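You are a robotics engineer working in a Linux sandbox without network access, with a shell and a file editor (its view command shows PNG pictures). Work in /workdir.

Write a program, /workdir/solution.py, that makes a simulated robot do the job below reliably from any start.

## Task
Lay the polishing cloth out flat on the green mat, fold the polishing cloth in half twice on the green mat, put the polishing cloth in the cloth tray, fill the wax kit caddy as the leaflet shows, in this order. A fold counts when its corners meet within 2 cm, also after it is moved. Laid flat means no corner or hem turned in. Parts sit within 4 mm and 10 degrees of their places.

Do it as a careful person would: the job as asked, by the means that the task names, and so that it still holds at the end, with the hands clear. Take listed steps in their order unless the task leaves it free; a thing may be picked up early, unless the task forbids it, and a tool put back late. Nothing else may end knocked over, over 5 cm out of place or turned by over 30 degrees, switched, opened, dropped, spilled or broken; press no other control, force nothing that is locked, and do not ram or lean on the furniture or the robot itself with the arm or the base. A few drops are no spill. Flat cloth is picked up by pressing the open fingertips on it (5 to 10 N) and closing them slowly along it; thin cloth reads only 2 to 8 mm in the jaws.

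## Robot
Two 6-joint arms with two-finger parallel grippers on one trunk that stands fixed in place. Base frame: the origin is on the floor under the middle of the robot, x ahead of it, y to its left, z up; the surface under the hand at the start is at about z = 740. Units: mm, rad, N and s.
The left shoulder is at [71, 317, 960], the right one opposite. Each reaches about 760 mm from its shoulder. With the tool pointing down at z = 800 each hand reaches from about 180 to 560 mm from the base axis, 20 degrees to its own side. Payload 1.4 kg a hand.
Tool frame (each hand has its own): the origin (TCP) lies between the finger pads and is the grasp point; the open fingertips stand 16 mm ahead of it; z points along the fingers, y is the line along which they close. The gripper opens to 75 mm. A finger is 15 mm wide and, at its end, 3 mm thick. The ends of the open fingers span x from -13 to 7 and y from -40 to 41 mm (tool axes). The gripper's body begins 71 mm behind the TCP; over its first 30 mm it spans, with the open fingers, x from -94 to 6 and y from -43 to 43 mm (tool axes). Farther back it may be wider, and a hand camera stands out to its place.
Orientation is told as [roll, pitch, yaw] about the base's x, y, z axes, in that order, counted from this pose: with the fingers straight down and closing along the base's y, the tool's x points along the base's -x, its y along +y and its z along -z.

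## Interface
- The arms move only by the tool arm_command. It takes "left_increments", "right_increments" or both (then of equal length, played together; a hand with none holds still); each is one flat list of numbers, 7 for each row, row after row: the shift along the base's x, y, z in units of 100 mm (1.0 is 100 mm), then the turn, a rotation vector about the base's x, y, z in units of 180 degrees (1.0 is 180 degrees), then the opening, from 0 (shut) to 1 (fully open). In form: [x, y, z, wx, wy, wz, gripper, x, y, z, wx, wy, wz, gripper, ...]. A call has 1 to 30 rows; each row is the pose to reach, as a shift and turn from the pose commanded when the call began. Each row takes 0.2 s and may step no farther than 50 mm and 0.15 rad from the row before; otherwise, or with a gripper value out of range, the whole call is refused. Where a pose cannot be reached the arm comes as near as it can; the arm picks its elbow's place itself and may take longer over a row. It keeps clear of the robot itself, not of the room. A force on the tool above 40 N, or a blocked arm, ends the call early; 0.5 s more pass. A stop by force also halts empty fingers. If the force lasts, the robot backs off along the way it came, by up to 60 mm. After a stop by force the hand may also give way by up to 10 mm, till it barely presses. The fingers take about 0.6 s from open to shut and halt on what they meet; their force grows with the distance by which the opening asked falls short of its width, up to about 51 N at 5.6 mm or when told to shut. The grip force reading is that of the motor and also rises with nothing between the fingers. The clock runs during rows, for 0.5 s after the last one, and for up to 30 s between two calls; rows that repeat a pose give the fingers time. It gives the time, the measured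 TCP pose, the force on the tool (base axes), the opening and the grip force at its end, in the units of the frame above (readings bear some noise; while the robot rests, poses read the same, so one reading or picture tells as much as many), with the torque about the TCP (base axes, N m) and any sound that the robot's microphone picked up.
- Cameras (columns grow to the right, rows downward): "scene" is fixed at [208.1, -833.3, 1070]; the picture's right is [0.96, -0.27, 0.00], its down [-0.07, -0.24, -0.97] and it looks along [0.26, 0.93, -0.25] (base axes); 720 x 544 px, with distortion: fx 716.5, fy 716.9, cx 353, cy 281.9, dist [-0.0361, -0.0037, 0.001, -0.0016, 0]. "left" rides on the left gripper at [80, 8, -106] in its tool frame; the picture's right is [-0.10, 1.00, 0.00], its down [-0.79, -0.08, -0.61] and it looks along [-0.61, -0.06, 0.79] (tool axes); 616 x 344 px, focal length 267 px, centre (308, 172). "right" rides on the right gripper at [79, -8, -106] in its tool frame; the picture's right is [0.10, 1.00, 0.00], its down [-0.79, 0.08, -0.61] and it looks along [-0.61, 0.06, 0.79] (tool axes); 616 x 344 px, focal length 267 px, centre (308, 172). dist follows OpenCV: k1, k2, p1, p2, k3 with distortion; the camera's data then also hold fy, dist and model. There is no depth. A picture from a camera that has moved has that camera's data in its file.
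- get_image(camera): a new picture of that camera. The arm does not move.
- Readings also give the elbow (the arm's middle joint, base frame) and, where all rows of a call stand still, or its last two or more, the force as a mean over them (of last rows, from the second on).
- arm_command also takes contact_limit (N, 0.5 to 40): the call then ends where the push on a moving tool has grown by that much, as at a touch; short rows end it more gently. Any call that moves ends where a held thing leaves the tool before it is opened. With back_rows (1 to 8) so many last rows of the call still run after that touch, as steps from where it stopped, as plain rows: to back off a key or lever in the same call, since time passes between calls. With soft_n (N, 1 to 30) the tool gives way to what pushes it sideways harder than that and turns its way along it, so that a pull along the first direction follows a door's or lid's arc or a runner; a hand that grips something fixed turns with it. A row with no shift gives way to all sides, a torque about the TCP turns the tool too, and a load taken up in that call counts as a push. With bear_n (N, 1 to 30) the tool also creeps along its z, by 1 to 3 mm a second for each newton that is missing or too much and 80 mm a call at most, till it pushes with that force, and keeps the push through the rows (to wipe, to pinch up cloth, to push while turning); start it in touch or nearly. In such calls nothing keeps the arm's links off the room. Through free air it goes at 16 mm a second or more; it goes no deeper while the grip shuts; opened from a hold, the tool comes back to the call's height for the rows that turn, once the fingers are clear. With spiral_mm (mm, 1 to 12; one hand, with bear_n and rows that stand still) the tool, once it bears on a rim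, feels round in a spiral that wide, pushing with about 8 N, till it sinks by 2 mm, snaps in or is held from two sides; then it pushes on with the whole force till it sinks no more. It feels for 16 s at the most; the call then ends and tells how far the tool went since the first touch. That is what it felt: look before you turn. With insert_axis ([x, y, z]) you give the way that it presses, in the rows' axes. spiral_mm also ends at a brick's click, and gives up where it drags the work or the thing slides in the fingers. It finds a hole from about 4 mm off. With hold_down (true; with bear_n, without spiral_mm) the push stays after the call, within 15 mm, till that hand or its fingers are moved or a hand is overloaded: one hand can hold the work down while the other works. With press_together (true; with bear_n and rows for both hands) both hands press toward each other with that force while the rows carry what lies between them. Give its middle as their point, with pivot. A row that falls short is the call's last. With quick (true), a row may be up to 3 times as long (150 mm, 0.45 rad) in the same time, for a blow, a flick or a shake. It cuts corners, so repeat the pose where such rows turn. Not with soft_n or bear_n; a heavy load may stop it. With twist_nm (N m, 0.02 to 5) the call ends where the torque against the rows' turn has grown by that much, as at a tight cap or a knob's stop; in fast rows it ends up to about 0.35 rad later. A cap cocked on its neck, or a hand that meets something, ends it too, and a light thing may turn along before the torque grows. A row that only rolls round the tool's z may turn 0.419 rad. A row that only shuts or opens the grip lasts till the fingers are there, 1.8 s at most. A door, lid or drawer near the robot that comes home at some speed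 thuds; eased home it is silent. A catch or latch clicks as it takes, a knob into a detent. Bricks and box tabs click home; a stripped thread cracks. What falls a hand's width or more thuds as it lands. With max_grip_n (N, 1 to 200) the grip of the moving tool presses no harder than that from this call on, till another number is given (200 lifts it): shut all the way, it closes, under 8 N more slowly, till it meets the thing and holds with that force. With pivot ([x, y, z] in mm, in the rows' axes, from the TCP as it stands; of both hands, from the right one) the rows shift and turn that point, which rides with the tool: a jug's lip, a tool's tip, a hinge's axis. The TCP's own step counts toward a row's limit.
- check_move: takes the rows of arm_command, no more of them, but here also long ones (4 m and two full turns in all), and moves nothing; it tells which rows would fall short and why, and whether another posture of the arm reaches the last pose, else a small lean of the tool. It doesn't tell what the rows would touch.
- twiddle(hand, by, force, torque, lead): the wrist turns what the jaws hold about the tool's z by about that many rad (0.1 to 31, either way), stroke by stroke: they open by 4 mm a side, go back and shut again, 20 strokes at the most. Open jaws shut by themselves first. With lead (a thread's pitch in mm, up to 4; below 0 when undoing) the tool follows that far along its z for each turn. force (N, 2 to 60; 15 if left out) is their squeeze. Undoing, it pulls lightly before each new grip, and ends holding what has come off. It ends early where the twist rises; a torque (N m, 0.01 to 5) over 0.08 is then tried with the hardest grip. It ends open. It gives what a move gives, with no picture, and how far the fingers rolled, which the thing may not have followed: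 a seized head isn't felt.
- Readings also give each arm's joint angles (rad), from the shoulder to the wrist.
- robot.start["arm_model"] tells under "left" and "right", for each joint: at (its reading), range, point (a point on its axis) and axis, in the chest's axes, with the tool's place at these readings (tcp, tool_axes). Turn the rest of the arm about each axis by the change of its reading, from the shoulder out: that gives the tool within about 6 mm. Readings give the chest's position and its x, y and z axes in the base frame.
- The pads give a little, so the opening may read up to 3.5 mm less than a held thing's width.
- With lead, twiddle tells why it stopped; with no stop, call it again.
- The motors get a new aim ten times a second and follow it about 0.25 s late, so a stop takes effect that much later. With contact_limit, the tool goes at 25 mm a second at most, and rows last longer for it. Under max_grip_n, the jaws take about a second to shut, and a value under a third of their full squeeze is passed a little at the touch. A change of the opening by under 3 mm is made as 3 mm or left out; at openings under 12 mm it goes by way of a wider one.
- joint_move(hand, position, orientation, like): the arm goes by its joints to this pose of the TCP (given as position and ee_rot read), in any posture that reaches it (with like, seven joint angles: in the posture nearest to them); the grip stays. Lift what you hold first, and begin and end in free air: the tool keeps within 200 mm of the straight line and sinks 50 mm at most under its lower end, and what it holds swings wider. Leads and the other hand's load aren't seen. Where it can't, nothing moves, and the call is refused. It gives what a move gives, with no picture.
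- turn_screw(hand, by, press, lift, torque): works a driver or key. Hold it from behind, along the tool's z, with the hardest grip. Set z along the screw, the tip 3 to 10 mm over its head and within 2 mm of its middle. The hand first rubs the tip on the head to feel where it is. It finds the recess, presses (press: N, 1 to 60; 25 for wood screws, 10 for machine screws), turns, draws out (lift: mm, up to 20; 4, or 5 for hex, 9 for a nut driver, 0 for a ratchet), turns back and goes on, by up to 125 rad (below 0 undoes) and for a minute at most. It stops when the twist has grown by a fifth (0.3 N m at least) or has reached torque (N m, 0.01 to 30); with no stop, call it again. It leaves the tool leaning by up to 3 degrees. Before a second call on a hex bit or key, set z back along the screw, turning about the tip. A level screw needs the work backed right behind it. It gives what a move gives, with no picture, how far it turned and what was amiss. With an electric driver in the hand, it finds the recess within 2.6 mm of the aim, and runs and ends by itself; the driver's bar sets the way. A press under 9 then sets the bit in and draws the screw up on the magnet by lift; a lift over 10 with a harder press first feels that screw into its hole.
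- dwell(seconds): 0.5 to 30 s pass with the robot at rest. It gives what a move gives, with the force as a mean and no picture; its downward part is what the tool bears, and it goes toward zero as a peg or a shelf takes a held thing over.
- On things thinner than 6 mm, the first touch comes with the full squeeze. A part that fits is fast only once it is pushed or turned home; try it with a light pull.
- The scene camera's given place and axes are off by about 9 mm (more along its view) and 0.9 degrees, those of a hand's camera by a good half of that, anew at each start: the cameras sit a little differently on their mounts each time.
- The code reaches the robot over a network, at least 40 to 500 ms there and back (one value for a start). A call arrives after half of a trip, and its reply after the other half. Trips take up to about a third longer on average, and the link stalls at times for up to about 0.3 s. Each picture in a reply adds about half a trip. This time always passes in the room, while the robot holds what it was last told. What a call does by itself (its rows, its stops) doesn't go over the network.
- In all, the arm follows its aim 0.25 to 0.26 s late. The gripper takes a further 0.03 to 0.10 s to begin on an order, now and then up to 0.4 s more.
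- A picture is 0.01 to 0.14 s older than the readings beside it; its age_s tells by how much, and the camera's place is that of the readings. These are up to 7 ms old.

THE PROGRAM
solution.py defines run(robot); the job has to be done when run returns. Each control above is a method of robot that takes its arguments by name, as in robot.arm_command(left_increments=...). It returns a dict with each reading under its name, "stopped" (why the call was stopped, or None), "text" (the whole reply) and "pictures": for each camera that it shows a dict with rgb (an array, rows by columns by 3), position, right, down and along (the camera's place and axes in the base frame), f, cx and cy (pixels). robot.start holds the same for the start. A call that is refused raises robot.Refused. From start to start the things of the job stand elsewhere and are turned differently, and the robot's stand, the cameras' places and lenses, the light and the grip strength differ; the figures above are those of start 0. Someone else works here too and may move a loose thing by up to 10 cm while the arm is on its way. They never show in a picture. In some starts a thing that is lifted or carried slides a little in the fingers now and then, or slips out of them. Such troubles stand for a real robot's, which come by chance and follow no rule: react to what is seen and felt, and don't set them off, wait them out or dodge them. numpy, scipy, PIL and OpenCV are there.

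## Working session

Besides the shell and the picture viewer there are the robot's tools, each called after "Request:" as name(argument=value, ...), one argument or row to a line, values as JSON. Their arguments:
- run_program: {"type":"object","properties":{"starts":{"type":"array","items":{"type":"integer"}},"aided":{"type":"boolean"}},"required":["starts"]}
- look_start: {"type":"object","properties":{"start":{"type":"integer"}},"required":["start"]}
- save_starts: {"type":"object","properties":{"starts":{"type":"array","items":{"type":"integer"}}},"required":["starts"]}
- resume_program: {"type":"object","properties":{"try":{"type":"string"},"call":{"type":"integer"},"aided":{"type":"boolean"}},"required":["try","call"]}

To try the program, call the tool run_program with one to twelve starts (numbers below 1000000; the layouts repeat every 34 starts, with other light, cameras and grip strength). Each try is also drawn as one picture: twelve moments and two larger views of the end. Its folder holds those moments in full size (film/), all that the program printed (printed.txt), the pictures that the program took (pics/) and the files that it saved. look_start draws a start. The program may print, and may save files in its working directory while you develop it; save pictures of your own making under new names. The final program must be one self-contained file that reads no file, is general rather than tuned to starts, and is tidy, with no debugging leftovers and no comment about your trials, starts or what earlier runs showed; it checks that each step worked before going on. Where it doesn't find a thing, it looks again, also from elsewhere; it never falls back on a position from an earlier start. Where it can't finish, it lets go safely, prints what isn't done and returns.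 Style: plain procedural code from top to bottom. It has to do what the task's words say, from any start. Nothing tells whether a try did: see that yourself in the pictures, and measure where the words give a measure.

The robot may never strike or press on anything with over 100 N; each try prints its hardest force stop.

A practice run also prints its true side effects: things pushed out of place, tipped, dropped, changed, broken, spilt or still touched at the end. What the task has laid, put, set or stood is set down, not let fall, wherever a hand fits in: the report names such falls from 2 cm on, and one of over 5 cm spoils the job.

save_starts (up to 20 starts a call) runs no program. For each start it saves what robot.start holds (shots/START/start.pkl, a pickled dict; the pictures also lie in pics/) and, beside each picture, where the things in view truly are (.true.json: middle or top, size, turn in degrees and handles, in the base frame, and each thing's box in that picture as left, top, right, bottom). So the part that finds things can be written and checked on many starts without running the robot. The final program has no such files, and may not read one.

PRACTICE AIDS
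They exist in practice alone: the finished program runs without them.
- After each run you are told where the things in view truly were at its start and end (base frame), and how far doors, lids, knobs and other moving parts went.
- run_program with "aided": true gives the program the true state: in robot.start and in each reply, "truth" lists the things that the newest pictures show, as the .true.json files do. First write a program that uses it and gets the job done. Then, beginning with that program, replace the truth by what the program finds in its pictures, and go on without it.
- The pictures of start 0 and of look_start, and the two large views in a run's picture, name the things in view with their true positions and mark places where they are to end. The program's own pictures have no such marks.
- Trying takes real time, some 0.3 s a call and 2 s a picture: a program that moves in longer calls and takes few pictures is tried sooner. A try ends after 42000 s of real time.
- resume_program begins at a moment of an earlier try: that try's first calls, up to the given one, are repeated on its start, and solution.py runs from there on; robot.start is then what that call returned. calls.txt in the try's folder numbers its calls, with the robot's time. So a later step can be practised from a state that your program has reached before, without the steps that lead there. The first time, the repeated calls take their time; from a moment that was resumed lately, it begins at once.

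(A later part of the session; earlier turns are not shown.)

View /workdir/view/scenes0.png

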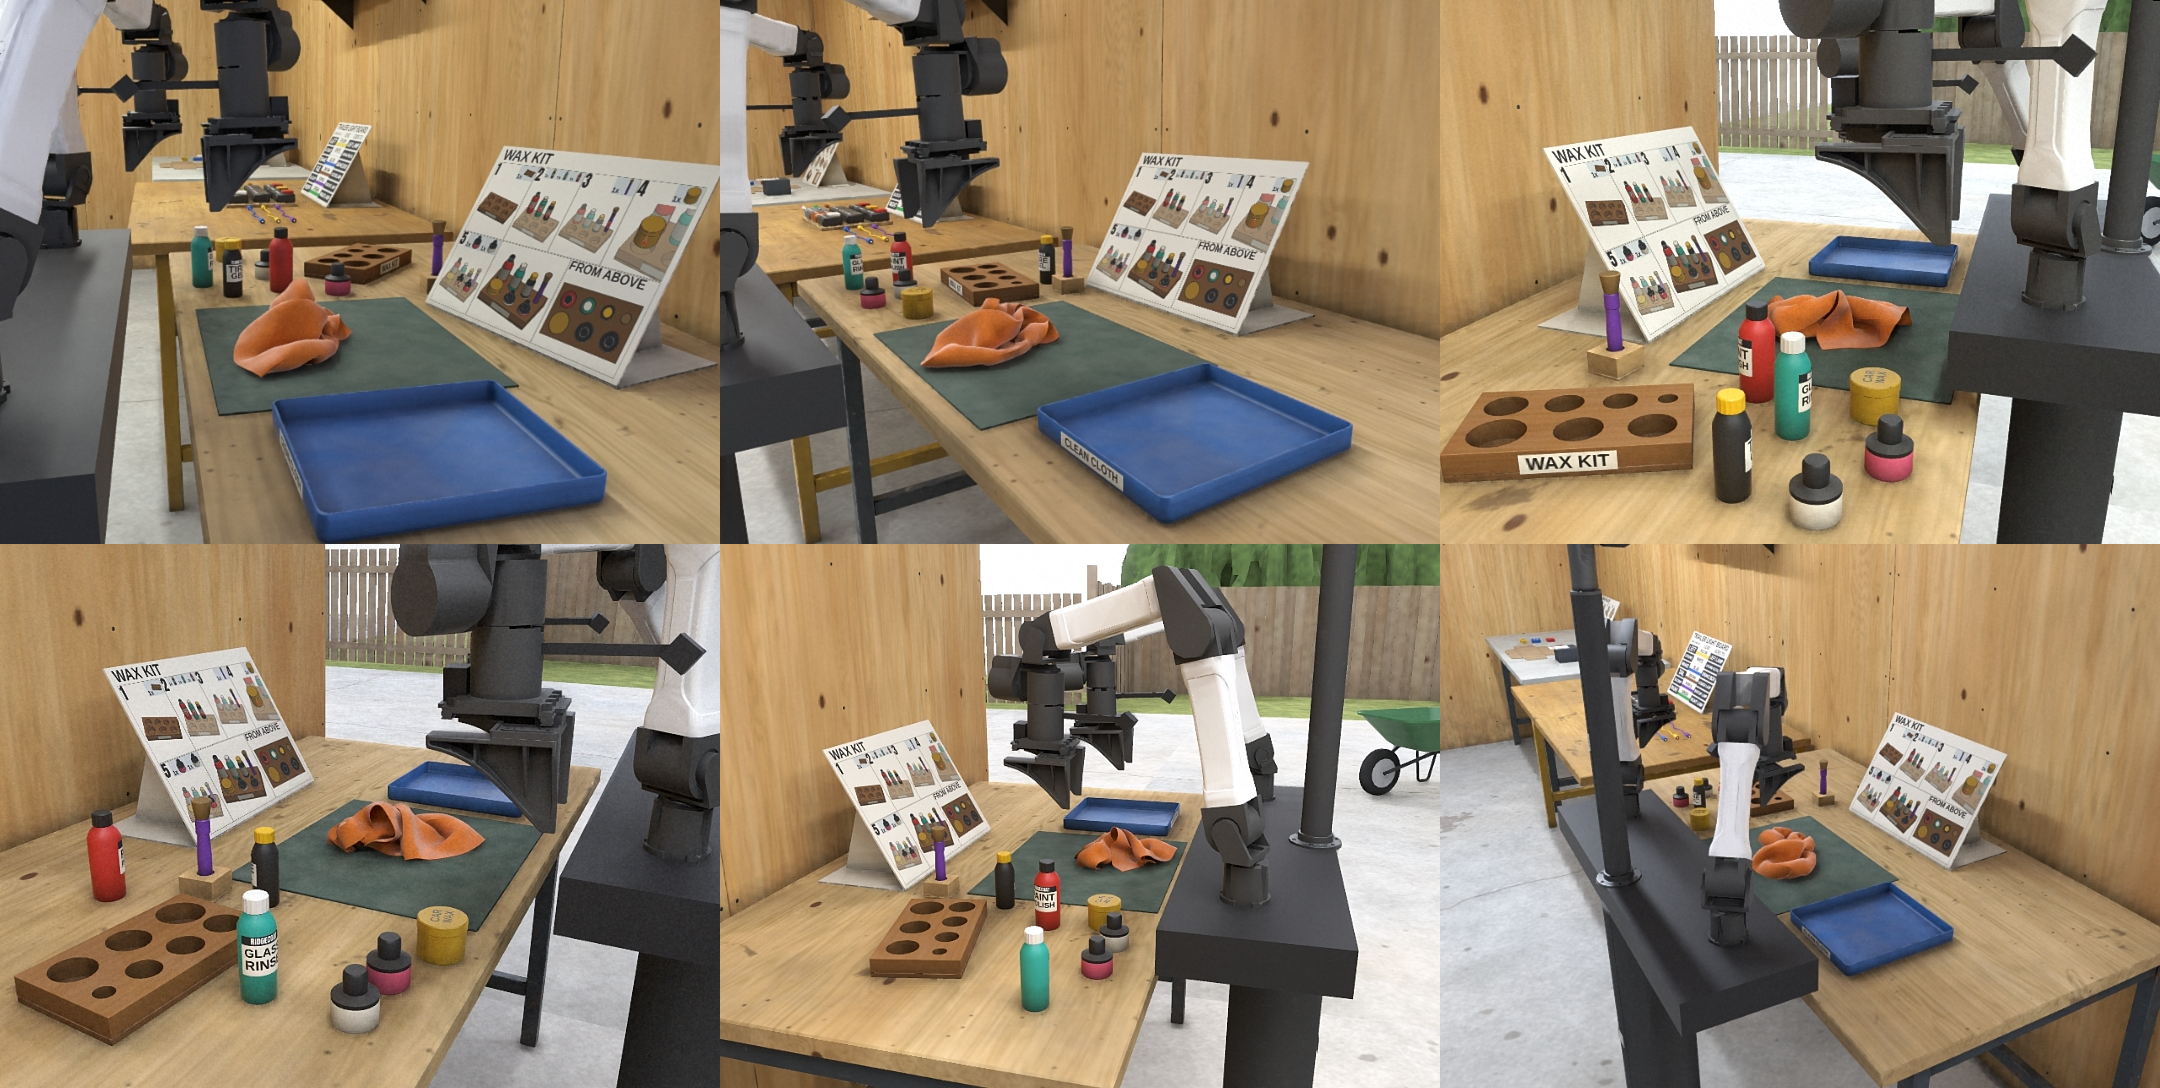

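```bash
cd /workdir && cat > dev/summary2.py <<'E'
import pickle, numpy as np, json, cv2
for s in range(34):
    d=pickle.load(open(f'shots/{s}/start.pkl','rb'))
    T={}
    for c in ['scene','left','right']:
        for t in json.load(open(f'shots/{s}/pics/000_{c}.true.json'))['things']: T[t['name']]=t
    def g(n):
        if n not in T: return '   --   '
        c=T[n].get('centre',T[n].get('top')); return '%d,%d'%(c[0],c[1])
    print(s,'mat',g('green mat'),'tray',g('tray'),'cad',g('wax kit caddy'),T.get('wax kit caddy',{}).get('yaw'),'|',' '.join(g(n) for n in ['polish bottle','glass rinse bottle','tire gel bottle','detailing brush','car wax tin','buffing pad','waxing pad']),'| leaf',g('leaflet'),'cam',d['pictures']['scene']['position'].round().astype(int).tolist(), [n for n in T if n not in ['polish bottle','glass rinse bottle','tire gel bottle','detailing brush','car wax tin','buffing pad','waxing pad','green mat','tray','wax kit caddy','leaflet','cloth tray','polishing cloth','drying block']], d['pictures']['scene']['rgb'].shape[:2], T['polishing cloth']['lies_open'])
E
python3 dev/summary2.py
python3 - <<'E'
import cv2, numpy as np
a=cv2.imread('/workdir/shots/0/pics/000_scene.png')[130:400,410:720]
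b=cv2.imread('/workdir/shots/2/pics/000_scene.png')[100:370,80:390]
cv2.imwrite('/workdir/view/leaf.png',cv2.resize(np.hstack([a,b]),None,fx=3.2,fy=3.2,interpolation=cv2.INTER_CUBIC))
E
```

```text
0 mat 440,100 tray 440,-255 cad 607,544 47.0 | 419,408 284,472 330,388 695,348 353,685 408,509 514,367 | leaf    --    cam [208, -833, 1070] [] (544, 720) 0.24
1 mat 490,-200 tray 490,-555 cad 592,177 -96.0 | 457,300 369,351 722,157 722,75 411,77 435,218 362,187 | leaf    --    cam [37, -1058, 1075] [] (544, 720) 0.25
2 mat 340,150 tray 340,-205 cad 515,562 -155.0 | 380,406 315,476 331,599 576,393 240,410 251,607 205,516 | leaf 665,89 cam [105, 1102, 1109] [] (544, 720) 0.27
3 mat 440,150 tray 440,-205 cad 543,599 85.0 | 718,475 418,590 524,403 611,412 282,429 313,587 310,513 | leaf    --    cam [73, 1102, 1134] [] (544, 720) 0.25
4 mat 390,-100 tray 390,-455 cad 534,318 103.0 | 380,207 318,456 479,145 617,118 289,181 256,255 261,346 | leaf    --    cam [33, 1260, 1240] [] (544, 720) 0.24
5 mat 390,100 tray 390,-255 cad 490,491 -90.0 | 371,427 369,361 314,484 652,375 276,388 371,590 286,560 | leaf    --    cam [-345, -1296, 1554] [] (544, 720) 0.26
6 mat 340,0 tray 340,-355 cad 447,417 81.0 | 314,347 210,431 319,425 576,262 225,275 320,574 177,361 | leaf    --    cam [196, 1068, 1108] [] (544, 720) 0.24
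7 mat 440,150 tray 440,-205 cad 528,525 -98.0 | 676,562 393,539 262,670 689,409 319,425 323,620 313,508 | leaf    --    cam [149, -738, 1092] [] (544, 720) 0.24
8 mat 490,-100 tray 490,-455 cad 583,339 77.0 | 435,174 376,352 454,421 727,34 344,203 345,420 626,159 | leaf    --    cam [265, -974, 1262] [] (544, 720) 0.28
9 mat 440,0 tray 440,-355 cad 600,385 9.0 | 639,75 409,434 395,374 589,256 407,282 359,531 321,321 | leaf    --    cam [113, 944, 1188] [] (544, 720) 0.28
10 mat    --    tray 440,-305 cad 633,466 -18.0 | 436,462 303,419 434,331 603,314 279,341 344,617 333,511 | leaf    --    cam [171, 1076, 1162] [] (544, 720) 0.28
11 mat 390,100 tray 390,-255 cad 564,542 125.0 | 287,448 485,368 326,585 624,311 255,365 357,509 397,376 | leaf    --    cam [30, -1128, 1141] [] (544, 720) 0.28
12 mat 440,-150 tray 440,-505 cad 542,205 -92.0 | 393,131 499,372 432,261 665,164 284,114 426,362 308,233 | leaf    --    cam [-120, -931, 1100] [] (544, 720) 0.27
13 mat 390,150 tray 390,-205 cad 519,603 67.0 | 352,419 362,596 325,708 671,353 242,445 257,635 423,413 | leaf    --    cam [125, 1142, 1186] [] (544, 720) 0.26
14 mat 490,-100 tray 490,-455 cad 585,318 -170.0 | 450,162 400,289 515,483 722,134 355,222 322,316 520,165 | leaf    --    cam [310, -965, 1312] [] (544, 720) 0.27
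15 mat 340,100 tray 340,-255 cad 489,512 -5.0 | 315,333 269,555 286,476 602,331 201,406 201,564 222,677 | leaf    --    cam [-51, 1419, 1334] [] (544, 720) 0.27
16 mat 340,100 tray 340,-255 cad 436,449 -92.0 | 556,533 363,606 204,396 570,297 306,372 300,536 222,547 | leaf    --    cam [-11, 1360, 1293] [] (544, 720) 0.26
17 mat 440,0 tray 440,-355 cad 545,350 -94.0 | 381,245 327,415 396,434 713,261 305,335 418,365 450,518 | leaf    --    cam [219, 1004, 1111] [] (544, 720) 0.21
18 mat 390,0 tray 390,-355 cad 542,401 -18.0 | 350,289 373,419 328,507 608,237 513,236 263,435 263,330 | leaf    --    cam [12, 1275, 1193] [] (544, 720) 0.27
19 mat 440,100 tray 440,-255 cad 583,592 -121.0 | 401,608 309,662 588,362 658,344 349,372 414,499 444,392 | leaf    --    cam [50, 1129, 1172] [] (544, 720) 0.29
20 mat 490,-100 tray 490,-455 cad 591,258 -88.0 | 477,195 406,331 463,261 748,161 345,177 473,391 364,258 | leaf    --    cam [267, 1254, 1238] [] (544, 720) 0.25
21 mat 490,-100 tray 490,-455 cad 580,255 -90.0 | 753,283 391,451 412,383 734,187 338,153 352,237 471,263 | leaf    --    cam [4, -922, 1155] [] (544, 720) 0.26
22 mat 440,250 tray 440,-105 cad 523,600 -84.0 | 328,576 366,686 395,537 674,400 450,796 294,656 328,779 | leaf    --    cam [-172, 1084, 1142] [] (544, 720) 0.25
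23 mat 390,0 tray 390,-355 cad 460,353 -80.0 | 319,265 683,318 236,426 598,276 252,348 284,543 451,571 | leaf    --    cam [122, -890, 1073] [] (544, 720) 0.27
24 mat    --    tray 440,-205 cad 540,629 -91.0 | 476,398 420,697 375,626 654,460 355,394 304,626 349,484 | leaf    --    cam [46, 1113, 1198] [] (544, 720) 0.25
25 mat 440,150 tray 440,-205 cad 543,510 -88.0 | 394,403 740,473 405,498 716,401 317,430 380,651 318,548 | leaf    --    cam [-812, 1911, 1535] [] (544, 720) 0.32
26 mat    --    tray 440,-405 cad 644,324 171.0 | 457,211 318,467 686,51 665,170 433,311 396,393 296,292 | leaf    --    cam [283, -989, 1223] [] (544, 720) 0.25
27 mat 490,0 tray 490,-355 cad 665,468 -125.0 | 344,302 428,270 618,254 754,264 506,277 373,409 411,548 | leaf    --    cam [233, 1002, 1237] [] (544, 720) 0.25
28 mat 440,-150 tray 440,-505 cad 541,253 -87.0 | 396,166 327,278 486,89 741,52 318,189 406,325 418,408 | leaf    --    cam [-61, -966, 1087] [] (544, 720) 0.26
29 mat 490,-100 tray 490,-455 cad 646,349 66.0 | 439,196 480,382 587,149 719,105 362,192 382,375 347,298 | leaf    --    cam [4, -1288, 1208] [] (544, 720) 0.27
30 mat 490,-100 tray 490,-455 cad 557,251 -84.0 | 423,172 511,422 419,283 686,237 341,158 348,407 352,298 | leaf    --    cam [72, -1259, 1382] [] (544, 720) 0.27
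31 mat 390,0 tray 390,-355 cad 478,347 -85.0 | 269,364 620,374 375,530 606,290 285,272 266,480 358,349 | leaf    --    cam [-12, 853, 1301] [] (544, 720) 0.29
32 mat 390,-100 tray 390,-455 cad 589,288 -167.0 | 413,309 342,318 403,422 628,145 531,142 279,392 289,205 | leaf    --    cam [152, 828, 1266] [] (544, 720) 0.23
33 mat 390,-100 tray 390,-455 cad 500,266 -88.0 | 380,204 394,268 264,360 618,206 298,187 356,357 277,283 | leaf    --    cam [114, 909, 1143] [] (544, 720) 0.26
```

View /workdir/view/leaf.png

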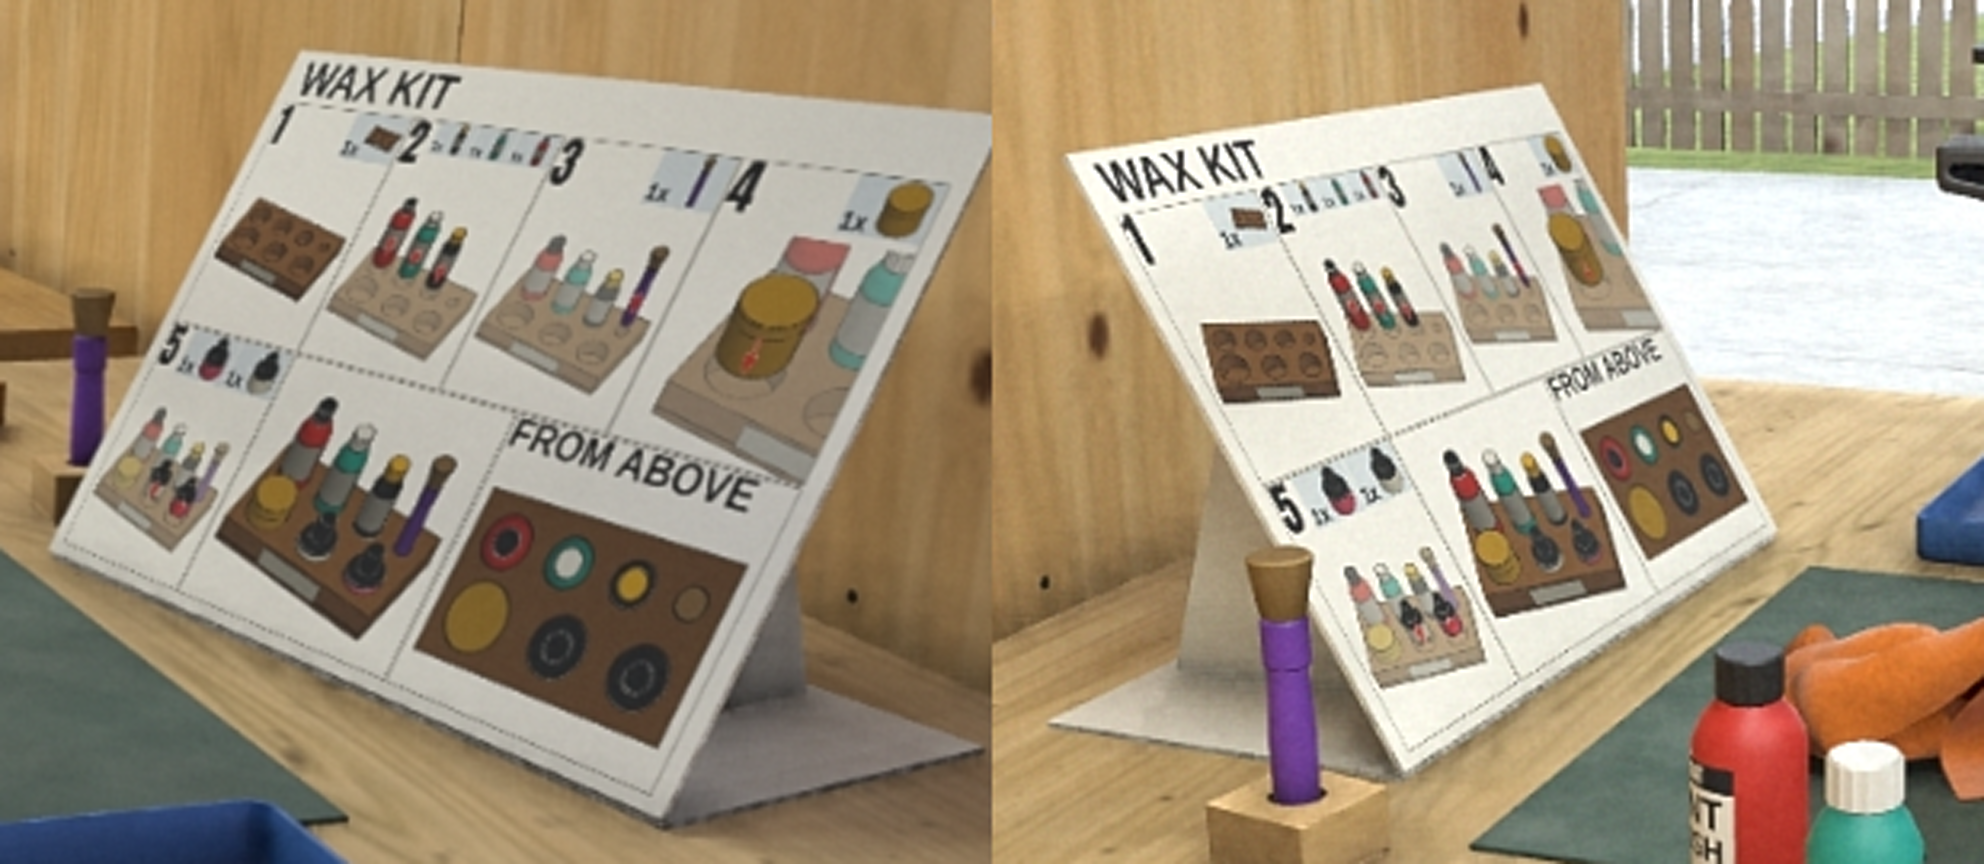

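View /workdir/view/scenes1.png

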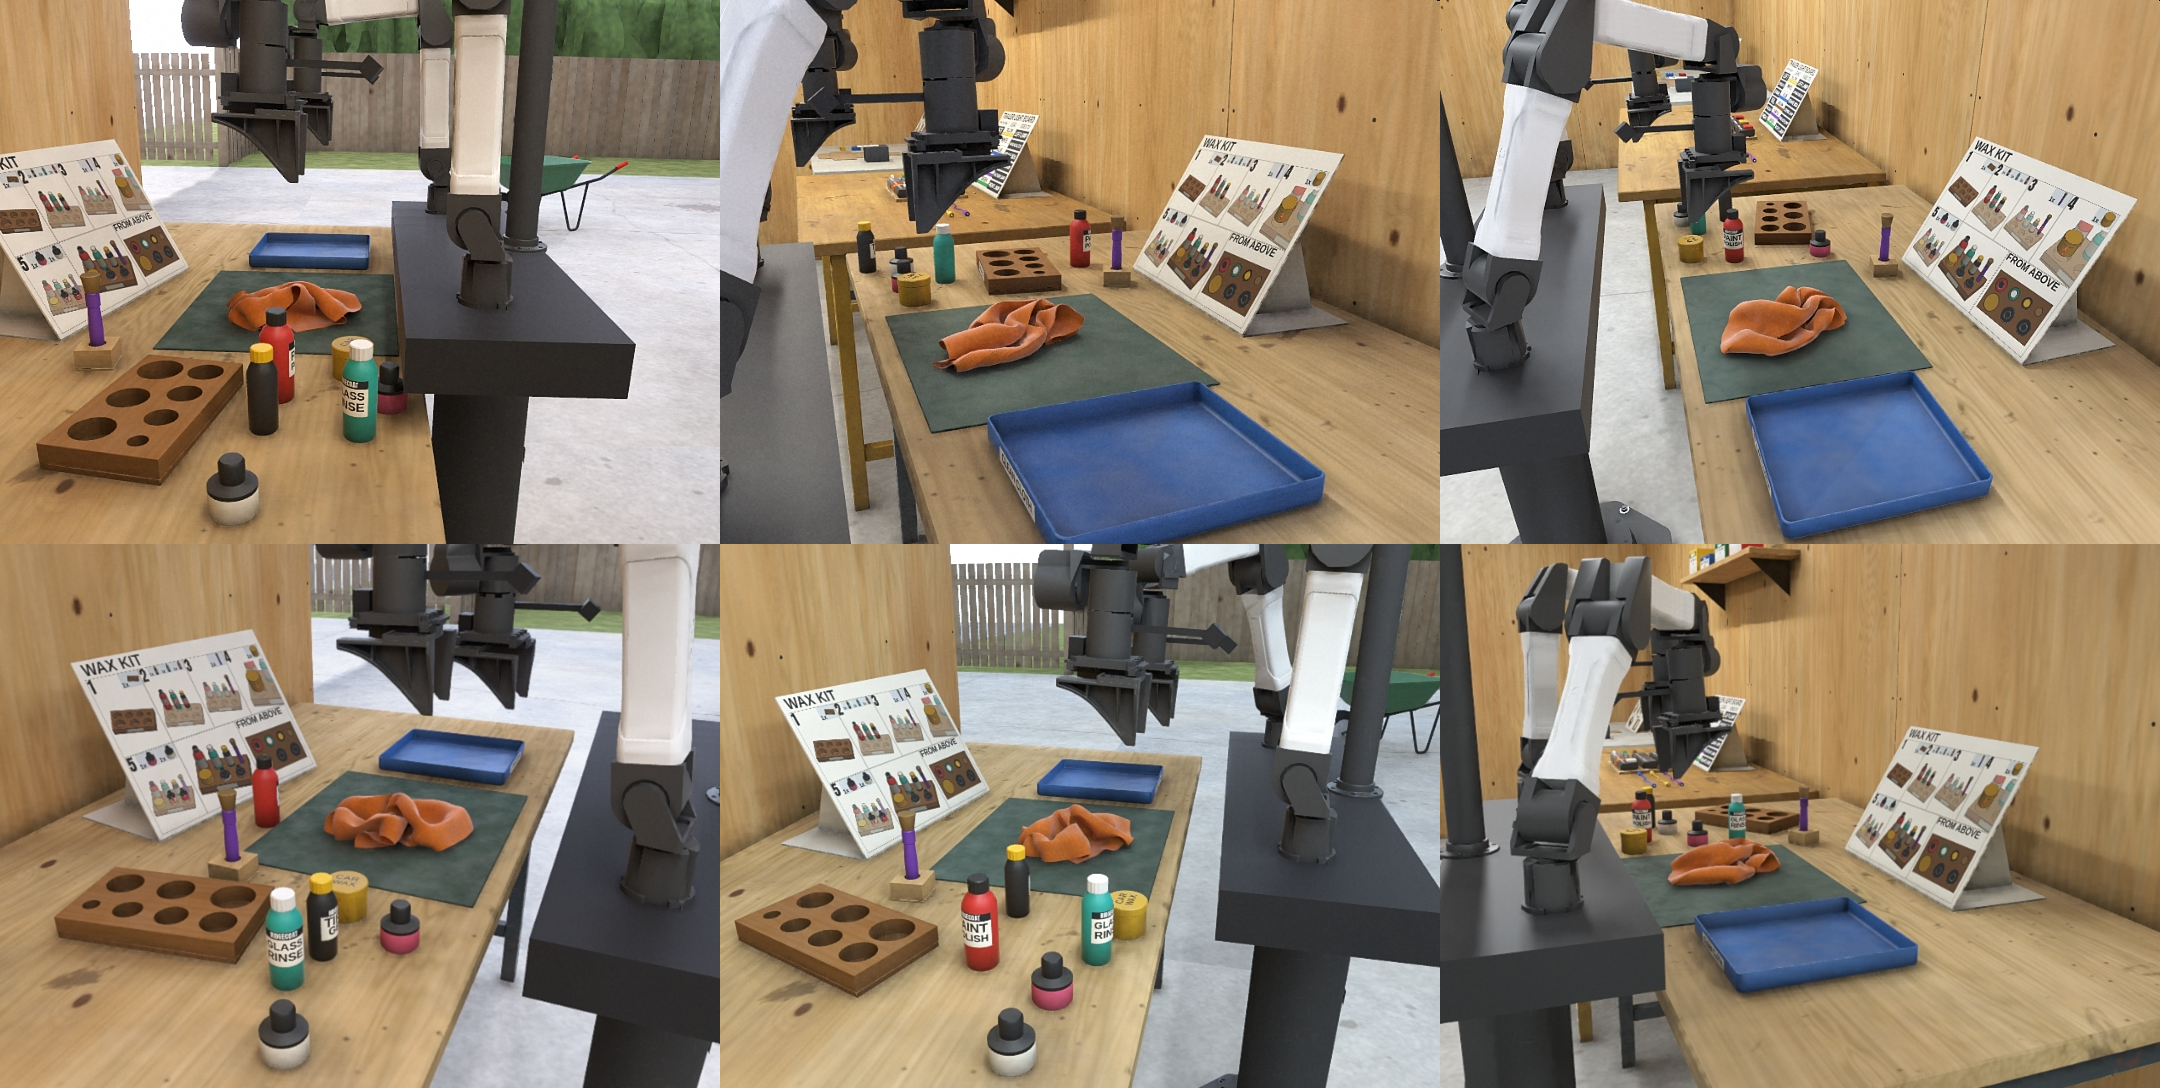

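View /workdir/view/scenes4.png

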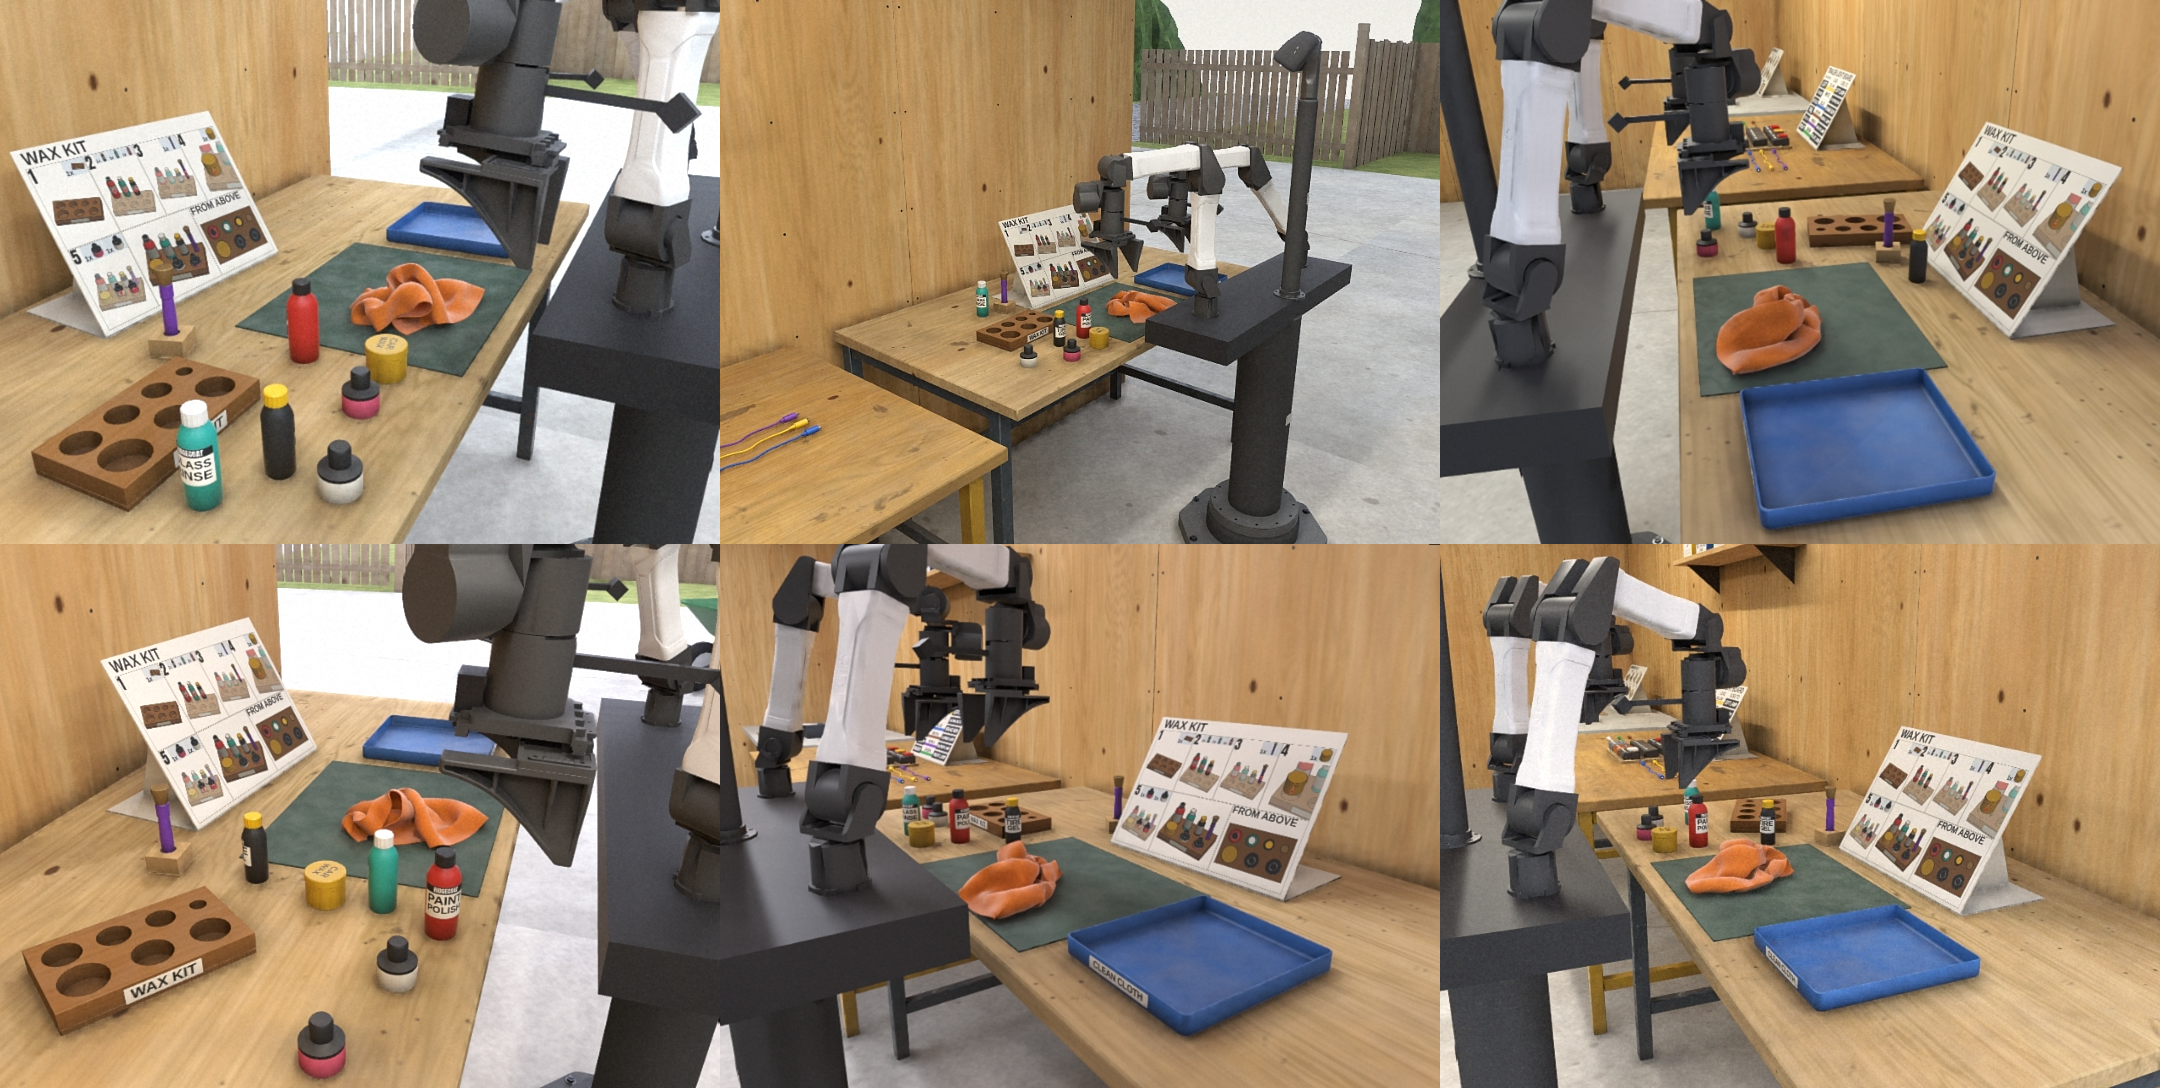

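```bash
cd /workdir
cat > dev/kin.py <<'E'
import pickle, numpy as np
from scipy.spatial.transform import Rotation as Rot
d=pickle.load(open('/workdir/shots/0/start.pkl','rb'))
np.set_printoptions(precision=3,suppress=True)
for s in [0,1,2,9]:
  d=pickle.load(open(f'/workdir/shots/{s}/start.pkl','rb'))
  for h in ['left','right']:
    m=d['arm_model'][h]
    at=np.array(m['at']);P=np.array(m['point']);A=np.array(m['axis'])
    zero=np.array([0,0,0,np.pi/2,np.pi/2,np.pi/2,0])
    R=np.eye(3);t=np.zeros(3)
    print(s,h,d[h+'_ee_rot'])
    for i in range(7):
        p=R@P[i]+t;a=R@A[i]
        if s==0: print(i,p,a)
        if np.linalg.norm(a)>0:
            Q=Rot.from_rotvec(a/np.linalg.norm(a)*(zero[i]-at[i])).as_matrix()
            R=Q@R;t=Q@(t-p)+p
    print('tcp',R@np.array(m['tcp'])+t,(R@np.array(m['tool_axes']).T).T.ravel())
E
python3 dev/kin.py
```

```text
0 left [0.01, 0.0, 0.007]
0 [ 60.  300.  -40.9] [ 0.  0. -1.]
1 [ 79.997 299.985   0.   ] [0. 1. 0.]
2 [ 79.997 299.985   0.   ] [0. 0. 0.]
3 [ 79.967 300.009 264.05 ] [0. 1. 0.]
4 [324.961 299.953 324.008] [ 0.  1. -0.]
5 [364.495 299.95  250.039] [ 1. -0.  0.]
6 [325.006 299.958 214.702] [-0. -0.  1.]
tcp [280.992 299.929  83.702] [-1.  0. -0.  0.  1.  0.  0.  0. -1.]
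0 right [0.012, 0.002, 0.007]
0 [  60.  -300.   -40.9] [0. 0. 1.]
1 [  79.948 -299.988    0.   ] [-0.  1.  0.]
2 [  79.948 -299.988    0.   ] [0. 0. 0.]
3 [  79.956 -300.002  263.991] [-0.  1.  0.]
4 [ 325.028 -299.957  324.012] [-0.  1.  0.]
5 [ 364.435 -300.01   250.014] [-1. -0.  0.]
6 [ 325.014 -300.013  214.707] [-0.  0. -1.]
tcp [ 280.952 -300.054   83.688] [-1.  0.  0.  0.  1.  0. -0.  0. -1.]
1 left [0.007, 0.005, 0.007]
tcp [280.972 299.966  83.696] [-1.  0.  0.  0.  1.  0. -0.  0. -1.]
1 right [0.005, 0.017, 0.004]
tcp [ 281.046 -299.96    83.68 ] [-1.  0. -0.  0.  1.  0.  0.  0. -1.]
2 left [0.002, 0.007, 0.003]
tcp [281.017 300.024  83.715] [-1.  0.  0.  0.  1.  0. -0.  0. -1.]
2 right [0.002, -0.009, 0.007]
tcp [ 280.987 -300.015   83.711] [-1. -0. -0. -0.  1.  0.  0.  0. -1.]
9 left [-0.005, -0.004, 0.002]
tcp [280.955 300.013  83.694] [-1.  0.  0.  0.  1.  0. -0.  0. -1.]
9 right [0.012, 0.006, 0.007]
tcp [ 280.976 -299.988   83.727] [-1.  0.  0. -0.  1. -0. -0.  0. -1.]
```

```bash
cd /workdir && cat > dev/lib0.py <<'E'
import numpy as np, cv2, time, pickle, json
from scipy.spatial.transform import Rotation as Rot
np.set_printoptions(precision=1, suppress=True, linewidth=200)
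DOWN = np.diag([-1.0, 1.0, -1.0])
S = {}
def rpy_to_R(r): return Rot.from_euler('xyz', r).as_matrix() @ DOWN
def tool(yaw=0, tilt=0, side=0):
    return Rot.from_euler('ZYX', [yaw, -tilt, side], degrees=True).as_matrix() @ DOWN
def pose(h): return np.array(S['r'][h+'_position']), rpy_to_R(S['r'][h+'_ee_rot'])
def begin(robot):
    S['robot']=robot; S['r']=robot.start; S['n']=0; S['log']=[]
    for h in ('left','right'):
        S[h]=list(pose(h))+[1.0 if robot.start[h+'_grip_width']>10 else 0.0]
def rows_for(h, p, R, g, n):
    p0,R0,g0=S[h]
    rv=Rot.from_matrix(R@R0.T).as_rotvec()
    out=[]
    for i in range(1,n+1):
        t=i/n
        out+=list((p-p0)*t/100)+list(rv*t/np.pi)+[g0+(g-g0)*t]
    return out
def go(goals, step=40, hold=0, n=None, show=True, **kw):
    G={}
    m=1
    for h,(p,R,g) in goals.items():
        p=S[h][0] if p is None else np.array(p,float); R=S[h][1] if R is None else R; g=S[h][2] if g is None else g
        G[h]=(p,R,g)
        m=max(m,int(np.ceil(np.linalg.norm(p-S[h][0])/step)),int(np.ceil(Rot.from_matrix(R@S[h][1].T).magnitude()/0.13)))
    m=max(m,n or 0)
    args={}
    for h,(p,R,g) in G.items():
        r=rows_for(h,p,R,g,m); args[h+'_increments']=[float(v) for v in r+r[-7:]*hold]
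    t=time.time()
    S['r']=S['robot'].arm_command(**args,**kw)
    for h in G:
        S[h]=list(G[h])
        p,R=pose(h)
        if show: print('t=%.1f real %.1f'%(S['r']['time_s'],time.time()-t),h,'cmd',G[h][0],'err',p-G[h][0],'rot',np.degrees(Rot.from_matrix(R@G[h][1].T).as_rotvec()),'F',S['r'][h+'_force'],'w',S['r'][h+'_grip_width'],'stop',S['r']['stopped'],list(S['r'].get('pictures',{})))
    return S['r']
def snap(cam, name):
    t=time.time()
    r=S['robot'].get_image(camera=cam)
    pic=r['pictures'][cam]
    pickle.dump({'pic':pic,'r':{k:v for k,v in S['r'].items() if k!='pictures'},'truth':r.get('truth'),'cam':cam},open(f'{name}.pkl','wb'))
    cv2.imwrite(f'{name}.png',pic['rgb'][:,:,::-1])
    print('snap',name,'real %.1f'%(time.time()-t))
    return r
def truth(r,name):
    T=r['truth']
    if isinstance(T,dict): T=T['things']
    for t in T:
        if t['name']==name: return t
E
cat > dev/e1.py <<'E'
def run(robot):
    begin(robot)
    import os
    print(os.getcwd(), [a for a in dir(robot) if not a.startswith('_')])
    print(robot.start['truth'])
    r=go({'right':([300,0,1000],tool(0,0),1)})
    print(r['text']); print(r.keys())
    r=snap('right','a1'); print(r['text'], r.keys())
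    go({'right':([300,60,930],tool(0,-15),1)}); snap('right','a2')
    go({'right':([330,80,1080],tool(0,20),1)}); snap('right','a3')
    go({'right':([520,50,950],tool(0,15),1)}); snap('right','a4')
    go({'right':([400,0,1000],tool(90,0),1)}); snap('right','a5')
    go({'right':([400,0,1000],tool(90,0),0)},hold=3); snap('right','a6')
    go({'right':([390,100,880],tool(30,0),1)}); snap('right','a7')
    go({'right':([390,100,790],tool(30,0),1)}); snap('right','a8')
    go({'right':(None,None,0)},hold=4); snap('scene','a9')
    go({'right':([390,100,1000],tool(30,10),0)}); snap('scene','a10')
    r=go({'right':([390,100,1150],tool(30,50),0)}); r=snap('scene','a11'); print(truth(r,'polishing cloth'))
    print(robot.check_move(right_increments=[3,0,0,0,0,0,0])['text'])
E
cat dev/lib0.py dev/e1.py > solution.py
```

```text
(no output)
```

Request:
run_program(
  starts=[0],
  aided=true,
)

```text
start 0: the program ran to its end; ended at 17 s after 23 calls; force stops 0; side effects: wx cloth is still touched; picture: runs/003_start0/film.png
truly, at the start (base frame, mm): polishing cloth middle [389.0, 99.0, 767.0], its own corners [[392.0, 162.0, 744.0], [471.0, 117.0, 750.0], [313.0, 26.0, 744.0], [366.0, 171.0, 752.0]], 24% lying open; green mat top [440.0, 100.0, 743.0], turned -90.0 degrees; tray top [440.0, -255.0, 744.0], turned -90.0 degrees; wax kit caddy middle [607.0, 544.0, 755.0], turned 47.0 degrees; polish bottle middle [419.0, 408.0, 797.0], turned 140.0 degrees; glass rinse bottle middle [284.0, 472.0, 795.0], turned 106.0 degrees; tire gel bottle middle [330.0, 388.0, 790.0], turned 35.0 degrees; detailing brush middle [695.0, 348.0, 806.0], turned -95.0 degrees; car wax tin middle [353.0, 685.0, 763.0], turned -129.0 degrees; buffing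 pad middle [408.0, 509.0, 767.0], turned -121.0 degrees; waxing pad middle [514.0, 367.0, 767.0], turned -111.0 degrees; cloth tray middle [440.0, -255.0, 754.0], turned -90.0 degrees
truly, at the end (base frame, mm): polishing cloth middle [379.0, 95.0, 1004.0], its own corners [[367.0, 188.0, 962.0], [415.0, 63.0, 836.0], [408.0, 96.0, 897.0], [348.0, 166.0, 1074.0]], 14% lying open; green mat top [440.0, 100.0, 743.0], turned -90.0 degrees; tray top [440.0, -255.0, 744.0], turned -90.0 degrees; wax kit caddy middle [607.0, 544.0, 755.0], turned 47.0 degrees; polish bottle middle [419.0, 408.0, 797.0], turned 140.0 degrees; glass rinse bottle middle [284.0, 472.0, 795.0], turned 106.0 degrees; tire gel bottle middle [330.0, 388.0, 790.0], turned 35.0 degrees; detailing brush middle [695.0, 348.0, 806.0], turned -95.0 degrees; car wax tin middle [353.0, 685.0, 763.0], turned -129.0 degrees; buffing pad middle [408.0, 509.0, 767.0], turned -121.0 degrees; waxing pad middle [514.0, 367.0, 767.0], turned -111.0 degrees
ped', 'text', 'time_s', 'left_position', 'left_ee_rot', 'left_force', 'left_ft_torque', 'left_grip_width', 'left_grip_force', 'left_joint angles', 'left_elbow', 'right_position', 'right_ee_rot', 'right_force', 'right_ft_torque', 'right_grip_width', 'right_grip_force', 'right_joint angles', 'right_elbow', 'right hand out of reach, approached as far as the arm can', "right joints allow a turn about the tool's z of", 'chest position', 'chest axes', 'truth', 'pictures'])
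snap a1 real 0.8
taken dict_keys(['stopped', 'text', 'taken', 'truth', 'pictures'])
t=1.8 real 1.6 right cmd [300.  60. 930.] err [ -6.1 -48.9  49.7] rot [  0.3 -12.3  -0.2] F [-6.7, -6.5, -4.2] w 75.0 stop None []
snap a2 real 0.8
t=2.7 real 1.4 right cmd [ 330.   80. 1080.] err [-33.9 -68.5 -99. ] rot [ 0.  21.4 -0.1] F [-2.1, -3.1, -2.9] w 75.0 stop None []
snap a3 real 0.8
t=3.9 real 2.5 right cmd [520.  50. 950.] err [-139.2  -52.5  -20.3] rot [ 0.4 17.1 -0.1] F [-10.0, -6.0, -3.2] w 75.0 stop None []
snap a4 real 0.8
t=4.8 real 1.8 right cmd [ 400.    0. 1000.] err [-20.7  -3.7 -70.9] rot [ -1.3   2.1 -87.1] F [2.3, 2.1, 1.5] w 75.0 stop None []
snap a5 real 0.8
t=6.6 real 3.1 right cmd [ 400.    0. 1000.] err [-22.6  -4.9 -75.4] rot [ -2.2   2.2 -87. ] F [-2.0, -1.6, -1.1] w 0.0 stop None []
snap a6 real 1.3
t=9.1 real 6.7 right cmd [390. 100. 880.] err [-20.1  -2.6 -67.3] rot [  1.8   2.6 -86.4] F [-1.9, -2.9, 0.6] w 75.0 stop None []
snap a7 real 1.1
t=10.3 real 9.0 right cmd [390. 100. 790.] err [-16.2   3.5 -25.7] rot [  3.3   2.9 -86.2] F [-7.1, -9.3, 15.5] w 75.0 stop None []
snap a8 real 1.1
t=13.4 real 48.7 right cmd [390. 100. 790.] err [-12.4  19.7 -26.4] rot [  6.8   5.2 -86.1] F [-4.0, -4.5, 12.2] w 5.0 stop None []
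snap a9 real 3.5
t=15.2 real 29.0 right cmd [ 390.  100. 1000.] err [-23.6  -6.1 -84.5] rot [ 12.7  10.6 -84.8] F [-0.9, -3.0, -2.6] w 4.8 stop None []
snap a10 real 1.9
t=17.1 real 22.9 right cmd [ 390.  100. 1150.] err [-24.   -3.5 -81. ] rot [ 56.8  36.1 -55.2] F [1.6, 0.6, -0.4] w 4.8 stop None []
snap a11 real 2.0
{'name': 'polishing cloth', 'centre': [378.0, 96.0, 1005.0], 'corners': [[338.0, 8.0, 919.0], [382.0, 8.0, 892.0], [426.0, 140.0, 928.0], [375.0, 195.0, 980.0]], 'top_z': 1101.0, 'own_corners': [[368.0, 191.0, 963.0], [414.0, 67.0, 836.0], [400.0, 104.0, 896.0], [348.0, 166.0, 1074.0]], 'lies_open': 0.14}
right hand would fall short: row 1 (row 1: the arm is stretched; short by 96.0 mm and 0.0 rad; no clear posture reaches the last pose from here)
```

```bash
cd /workdir && ls runs/003_start0 runs/003_start0/* && head -c 3500 runs/003_start0/printed.txt | tail -c 1800; cat runs/003_start0/calls.txt | cut -c1-200 | head -30
cat > dev/mont.py <<'E'
import sys,cv2,numpy as np
out=sys.argv[1]; cols=int(sys.argv[2]); W=int(sys.argv[3]); fs=sys.argv[4:]
ims=[]
for f in fs:
    i=cv2.imread(f); i=cv2.resize(i,(W,int(i.shape[0]*W/i.shape[1])),interpolation=cv2.INTER_AREA if W<i.shape[1] else cv2.INTER_CUBIC)
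    cv2.putText(i,f.split('/')[-1][:-4],(4,16),0,0.55,(0,0,0),3);cv2.putText(i,f.split('/')[-1][:-4],(4,16),0,0.55,(0,255,255),1); ims.append(i)
rows=[]
for k in range(0,len(ims),cols):
    r=ims[k:k+cols]; H=max(i.shape[0] for i in r)
    r=[np.pad(i,((0,H-i.shape[0]),(0,0),(0,0))) for i in r]; r+=[np.zeros((H,W,3),np.uint8)]*(cols-len(r)); rows.append(np.hstack(r))
cv2.imwrite(out,np.vstack(rows))
E
cd runs/003_start0; python3 ../../dev/mont.py ../../view/m.png 3 616 $(find . -name 'a?.png' | sort) $(find . -name 'a1?.png' | sort)
```

```text
runs/003_start0/a1.pkl
runs/003_start0/a1.png
runs/003_start0/a10.pkl
runs/003_start0/a10.png
runs/003_start0/a11.pkl
runs/003_start0/a11.png
runs/003_start0/a2.pkl
runs/003_start0/a2.png
runs/003_start0/a3.pkl
runs/003_start0/a3.png
runs/003_start0/a4.pkl
runs/003_start0/a4.png
runs/003_start0/a5.pkl
runs/003_start0/a5.png
runs/003_start0/a6.pkl
runs/003_start0/a6.png
runs/003_start0/a7.pkl
runs/003_start0/a7.png
runs/003_start0/a8.pkl
runs/003_start0/a8.png
runs/003_start0/a9.pkl
runs/003_start0/a9.png
runs/003_start0/calls.txt
runs/003_start0/film.png
runs/003_start0/printed.txt
runs/003_start0/solution.py

runs/003_start0:
a1.pkl
a1.png
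a10.pkl
a10.png
a11.pkl
a11.png
a2.pkl
a2.png
a3.pkl
a3.png
a4.pkl
a4.png
a5.pkl
a5.png
a6.pkl
a6.png
a7.pkl
a7.png
a8.pkl
a8.png
a9.pkl
a9.png
calls.txt
film
film.png
pics
printed.txt
solution.py

runs/003_start0/film:
00_0s.png
01_7s.png
02_7s.png
03_13s.png
04_13s.png
05_13s.png
06_13s.png
07_15s.png
08_15s.png
09_17s.png
10_17s.png
11_17s.png

runs/003_start0/pics:
000_left.json
000_left.png
000_right.json
000_right.png
000_scene.json
000_scene.png
002_right.json
002_right.png
004_right.json
004_right.png
006_right.json
006_right.png
008_right.json
008_right.png
010_right.json
010_right.png
013_right.json
013_right.png
015_right.json
015_right.png
017_right.json
017_right.png
020_scene.json
020_scene.png
022_scene.json
022_scene.png
024_scene.json
024_scene.png
 tray', 'centre': [440.0, -255.0, 754.0], 'size': [226.0, 256.0, 28.0], 'yaw': -90.0, 'tilt': 0, 'foot_top_z': [740.0, 768.0]}]
t=1.0 real 2.1 right cmd [ 300.    0. 1000.] err [-6.3  2.1 -4.7] rot [ 0.8 -0.4 -0.2] F [1.0, 0.4, -1.0] w 75.0 stop None []
time_s: 1.0
left_position: [168.7, 533.3, 966.3]
left_ee_rot: [0.01, 0.0, 0.007]
left_force: [-0.9, 0.2, -0.4]
left_ft_torque: [-0.04, 0.01, -0.01]
left_grip_width: 75.0
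left_grip_force: 0.1
left_joint angles: [-0.99, 0.019, 0.0, 1.861, 1.251, 1.576, -0.983]
left_elbow: [73.9, 321.2, 1224.1]
right_position: [293.7, 2.1, 995.3]
right_ee_rot: [0.014, -0.007, -0.004]
right_force: [1.0, 0.4, -1.0]
right_ft_torque: [0.03, 0.06, -0.09]
right_grip_width: 75.0
right_grip_force: 0.0
right_joint angles: [0.826, 0.559, 0.0, 1.045, 1.524, 1.567, 0.829]
right_elbow: [168.1, -182.9, 1183.9]
right hand out of reach, approached as far as the arm can: row 2 (row 2: joint 4 at its end (1 is at the shoulder); short by 8.0 mm and 0.0 rad)
right joints allow a turn about the tool's z of: [1.222, 0.0]
chest position: [-0.1, 0.1, 960.0]
chest axes: [[1.0, 0.0, 0.0], [0.0, 1.0, 0.0], [0.0, 0.0, 1.0]]
dict_keys(['stopped', 'text', 'time_s', 'left_position', 'left_ee_rot', 'left_force', 'left_ft_torque', 'left_grip_width', 'left_grip_force', 'left_joint angles', 'left_elbow', 'right_position', 'right_ee_rot', 'right_force', 'right_ft_torque', 'right_grip_width', 'right_grip_force', 'right_joint angles', 'right_elbow', 'right hand out of reach, approached as far as the arm can', "right joints allow a turn about the tool's z of", 'chest position', 'chest axes', 'truth', 'pictures'])
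snap a1 real 0.8
taken dict_keys(['stopped', 'text', 'taken', 'truth', 'pictures'])
t=1.8 real 1.6 right cmd [300.  60. 930.] err [ -6.1 -48.9  49.7] rot [  0.3 -12.3  1 1.0 s arm_command
2 1.0 s get_image
3 1.8 s arm_command
4 1.9 s get_image
5 2.7 s arm_command
6 2.7 s get_image
7 3.9 s arm_command
8 4.0 s get_image
9 4.8 s arm_command
10 4.8 s get_image
11 6.6 s arm_command
12 6.7 s get_image
13 9.1 s arm_command
14 9.1 s get_image
15 10.3 s arm_command
16 10.4 s get_image
17 13.4 s arm_command
18 13.4 s get_image
19 15.2 s arm_command
20 15.3 s get_image
21 17.1 s arm_command
22 17.1 s get_image
23 17.2 s check_move
```

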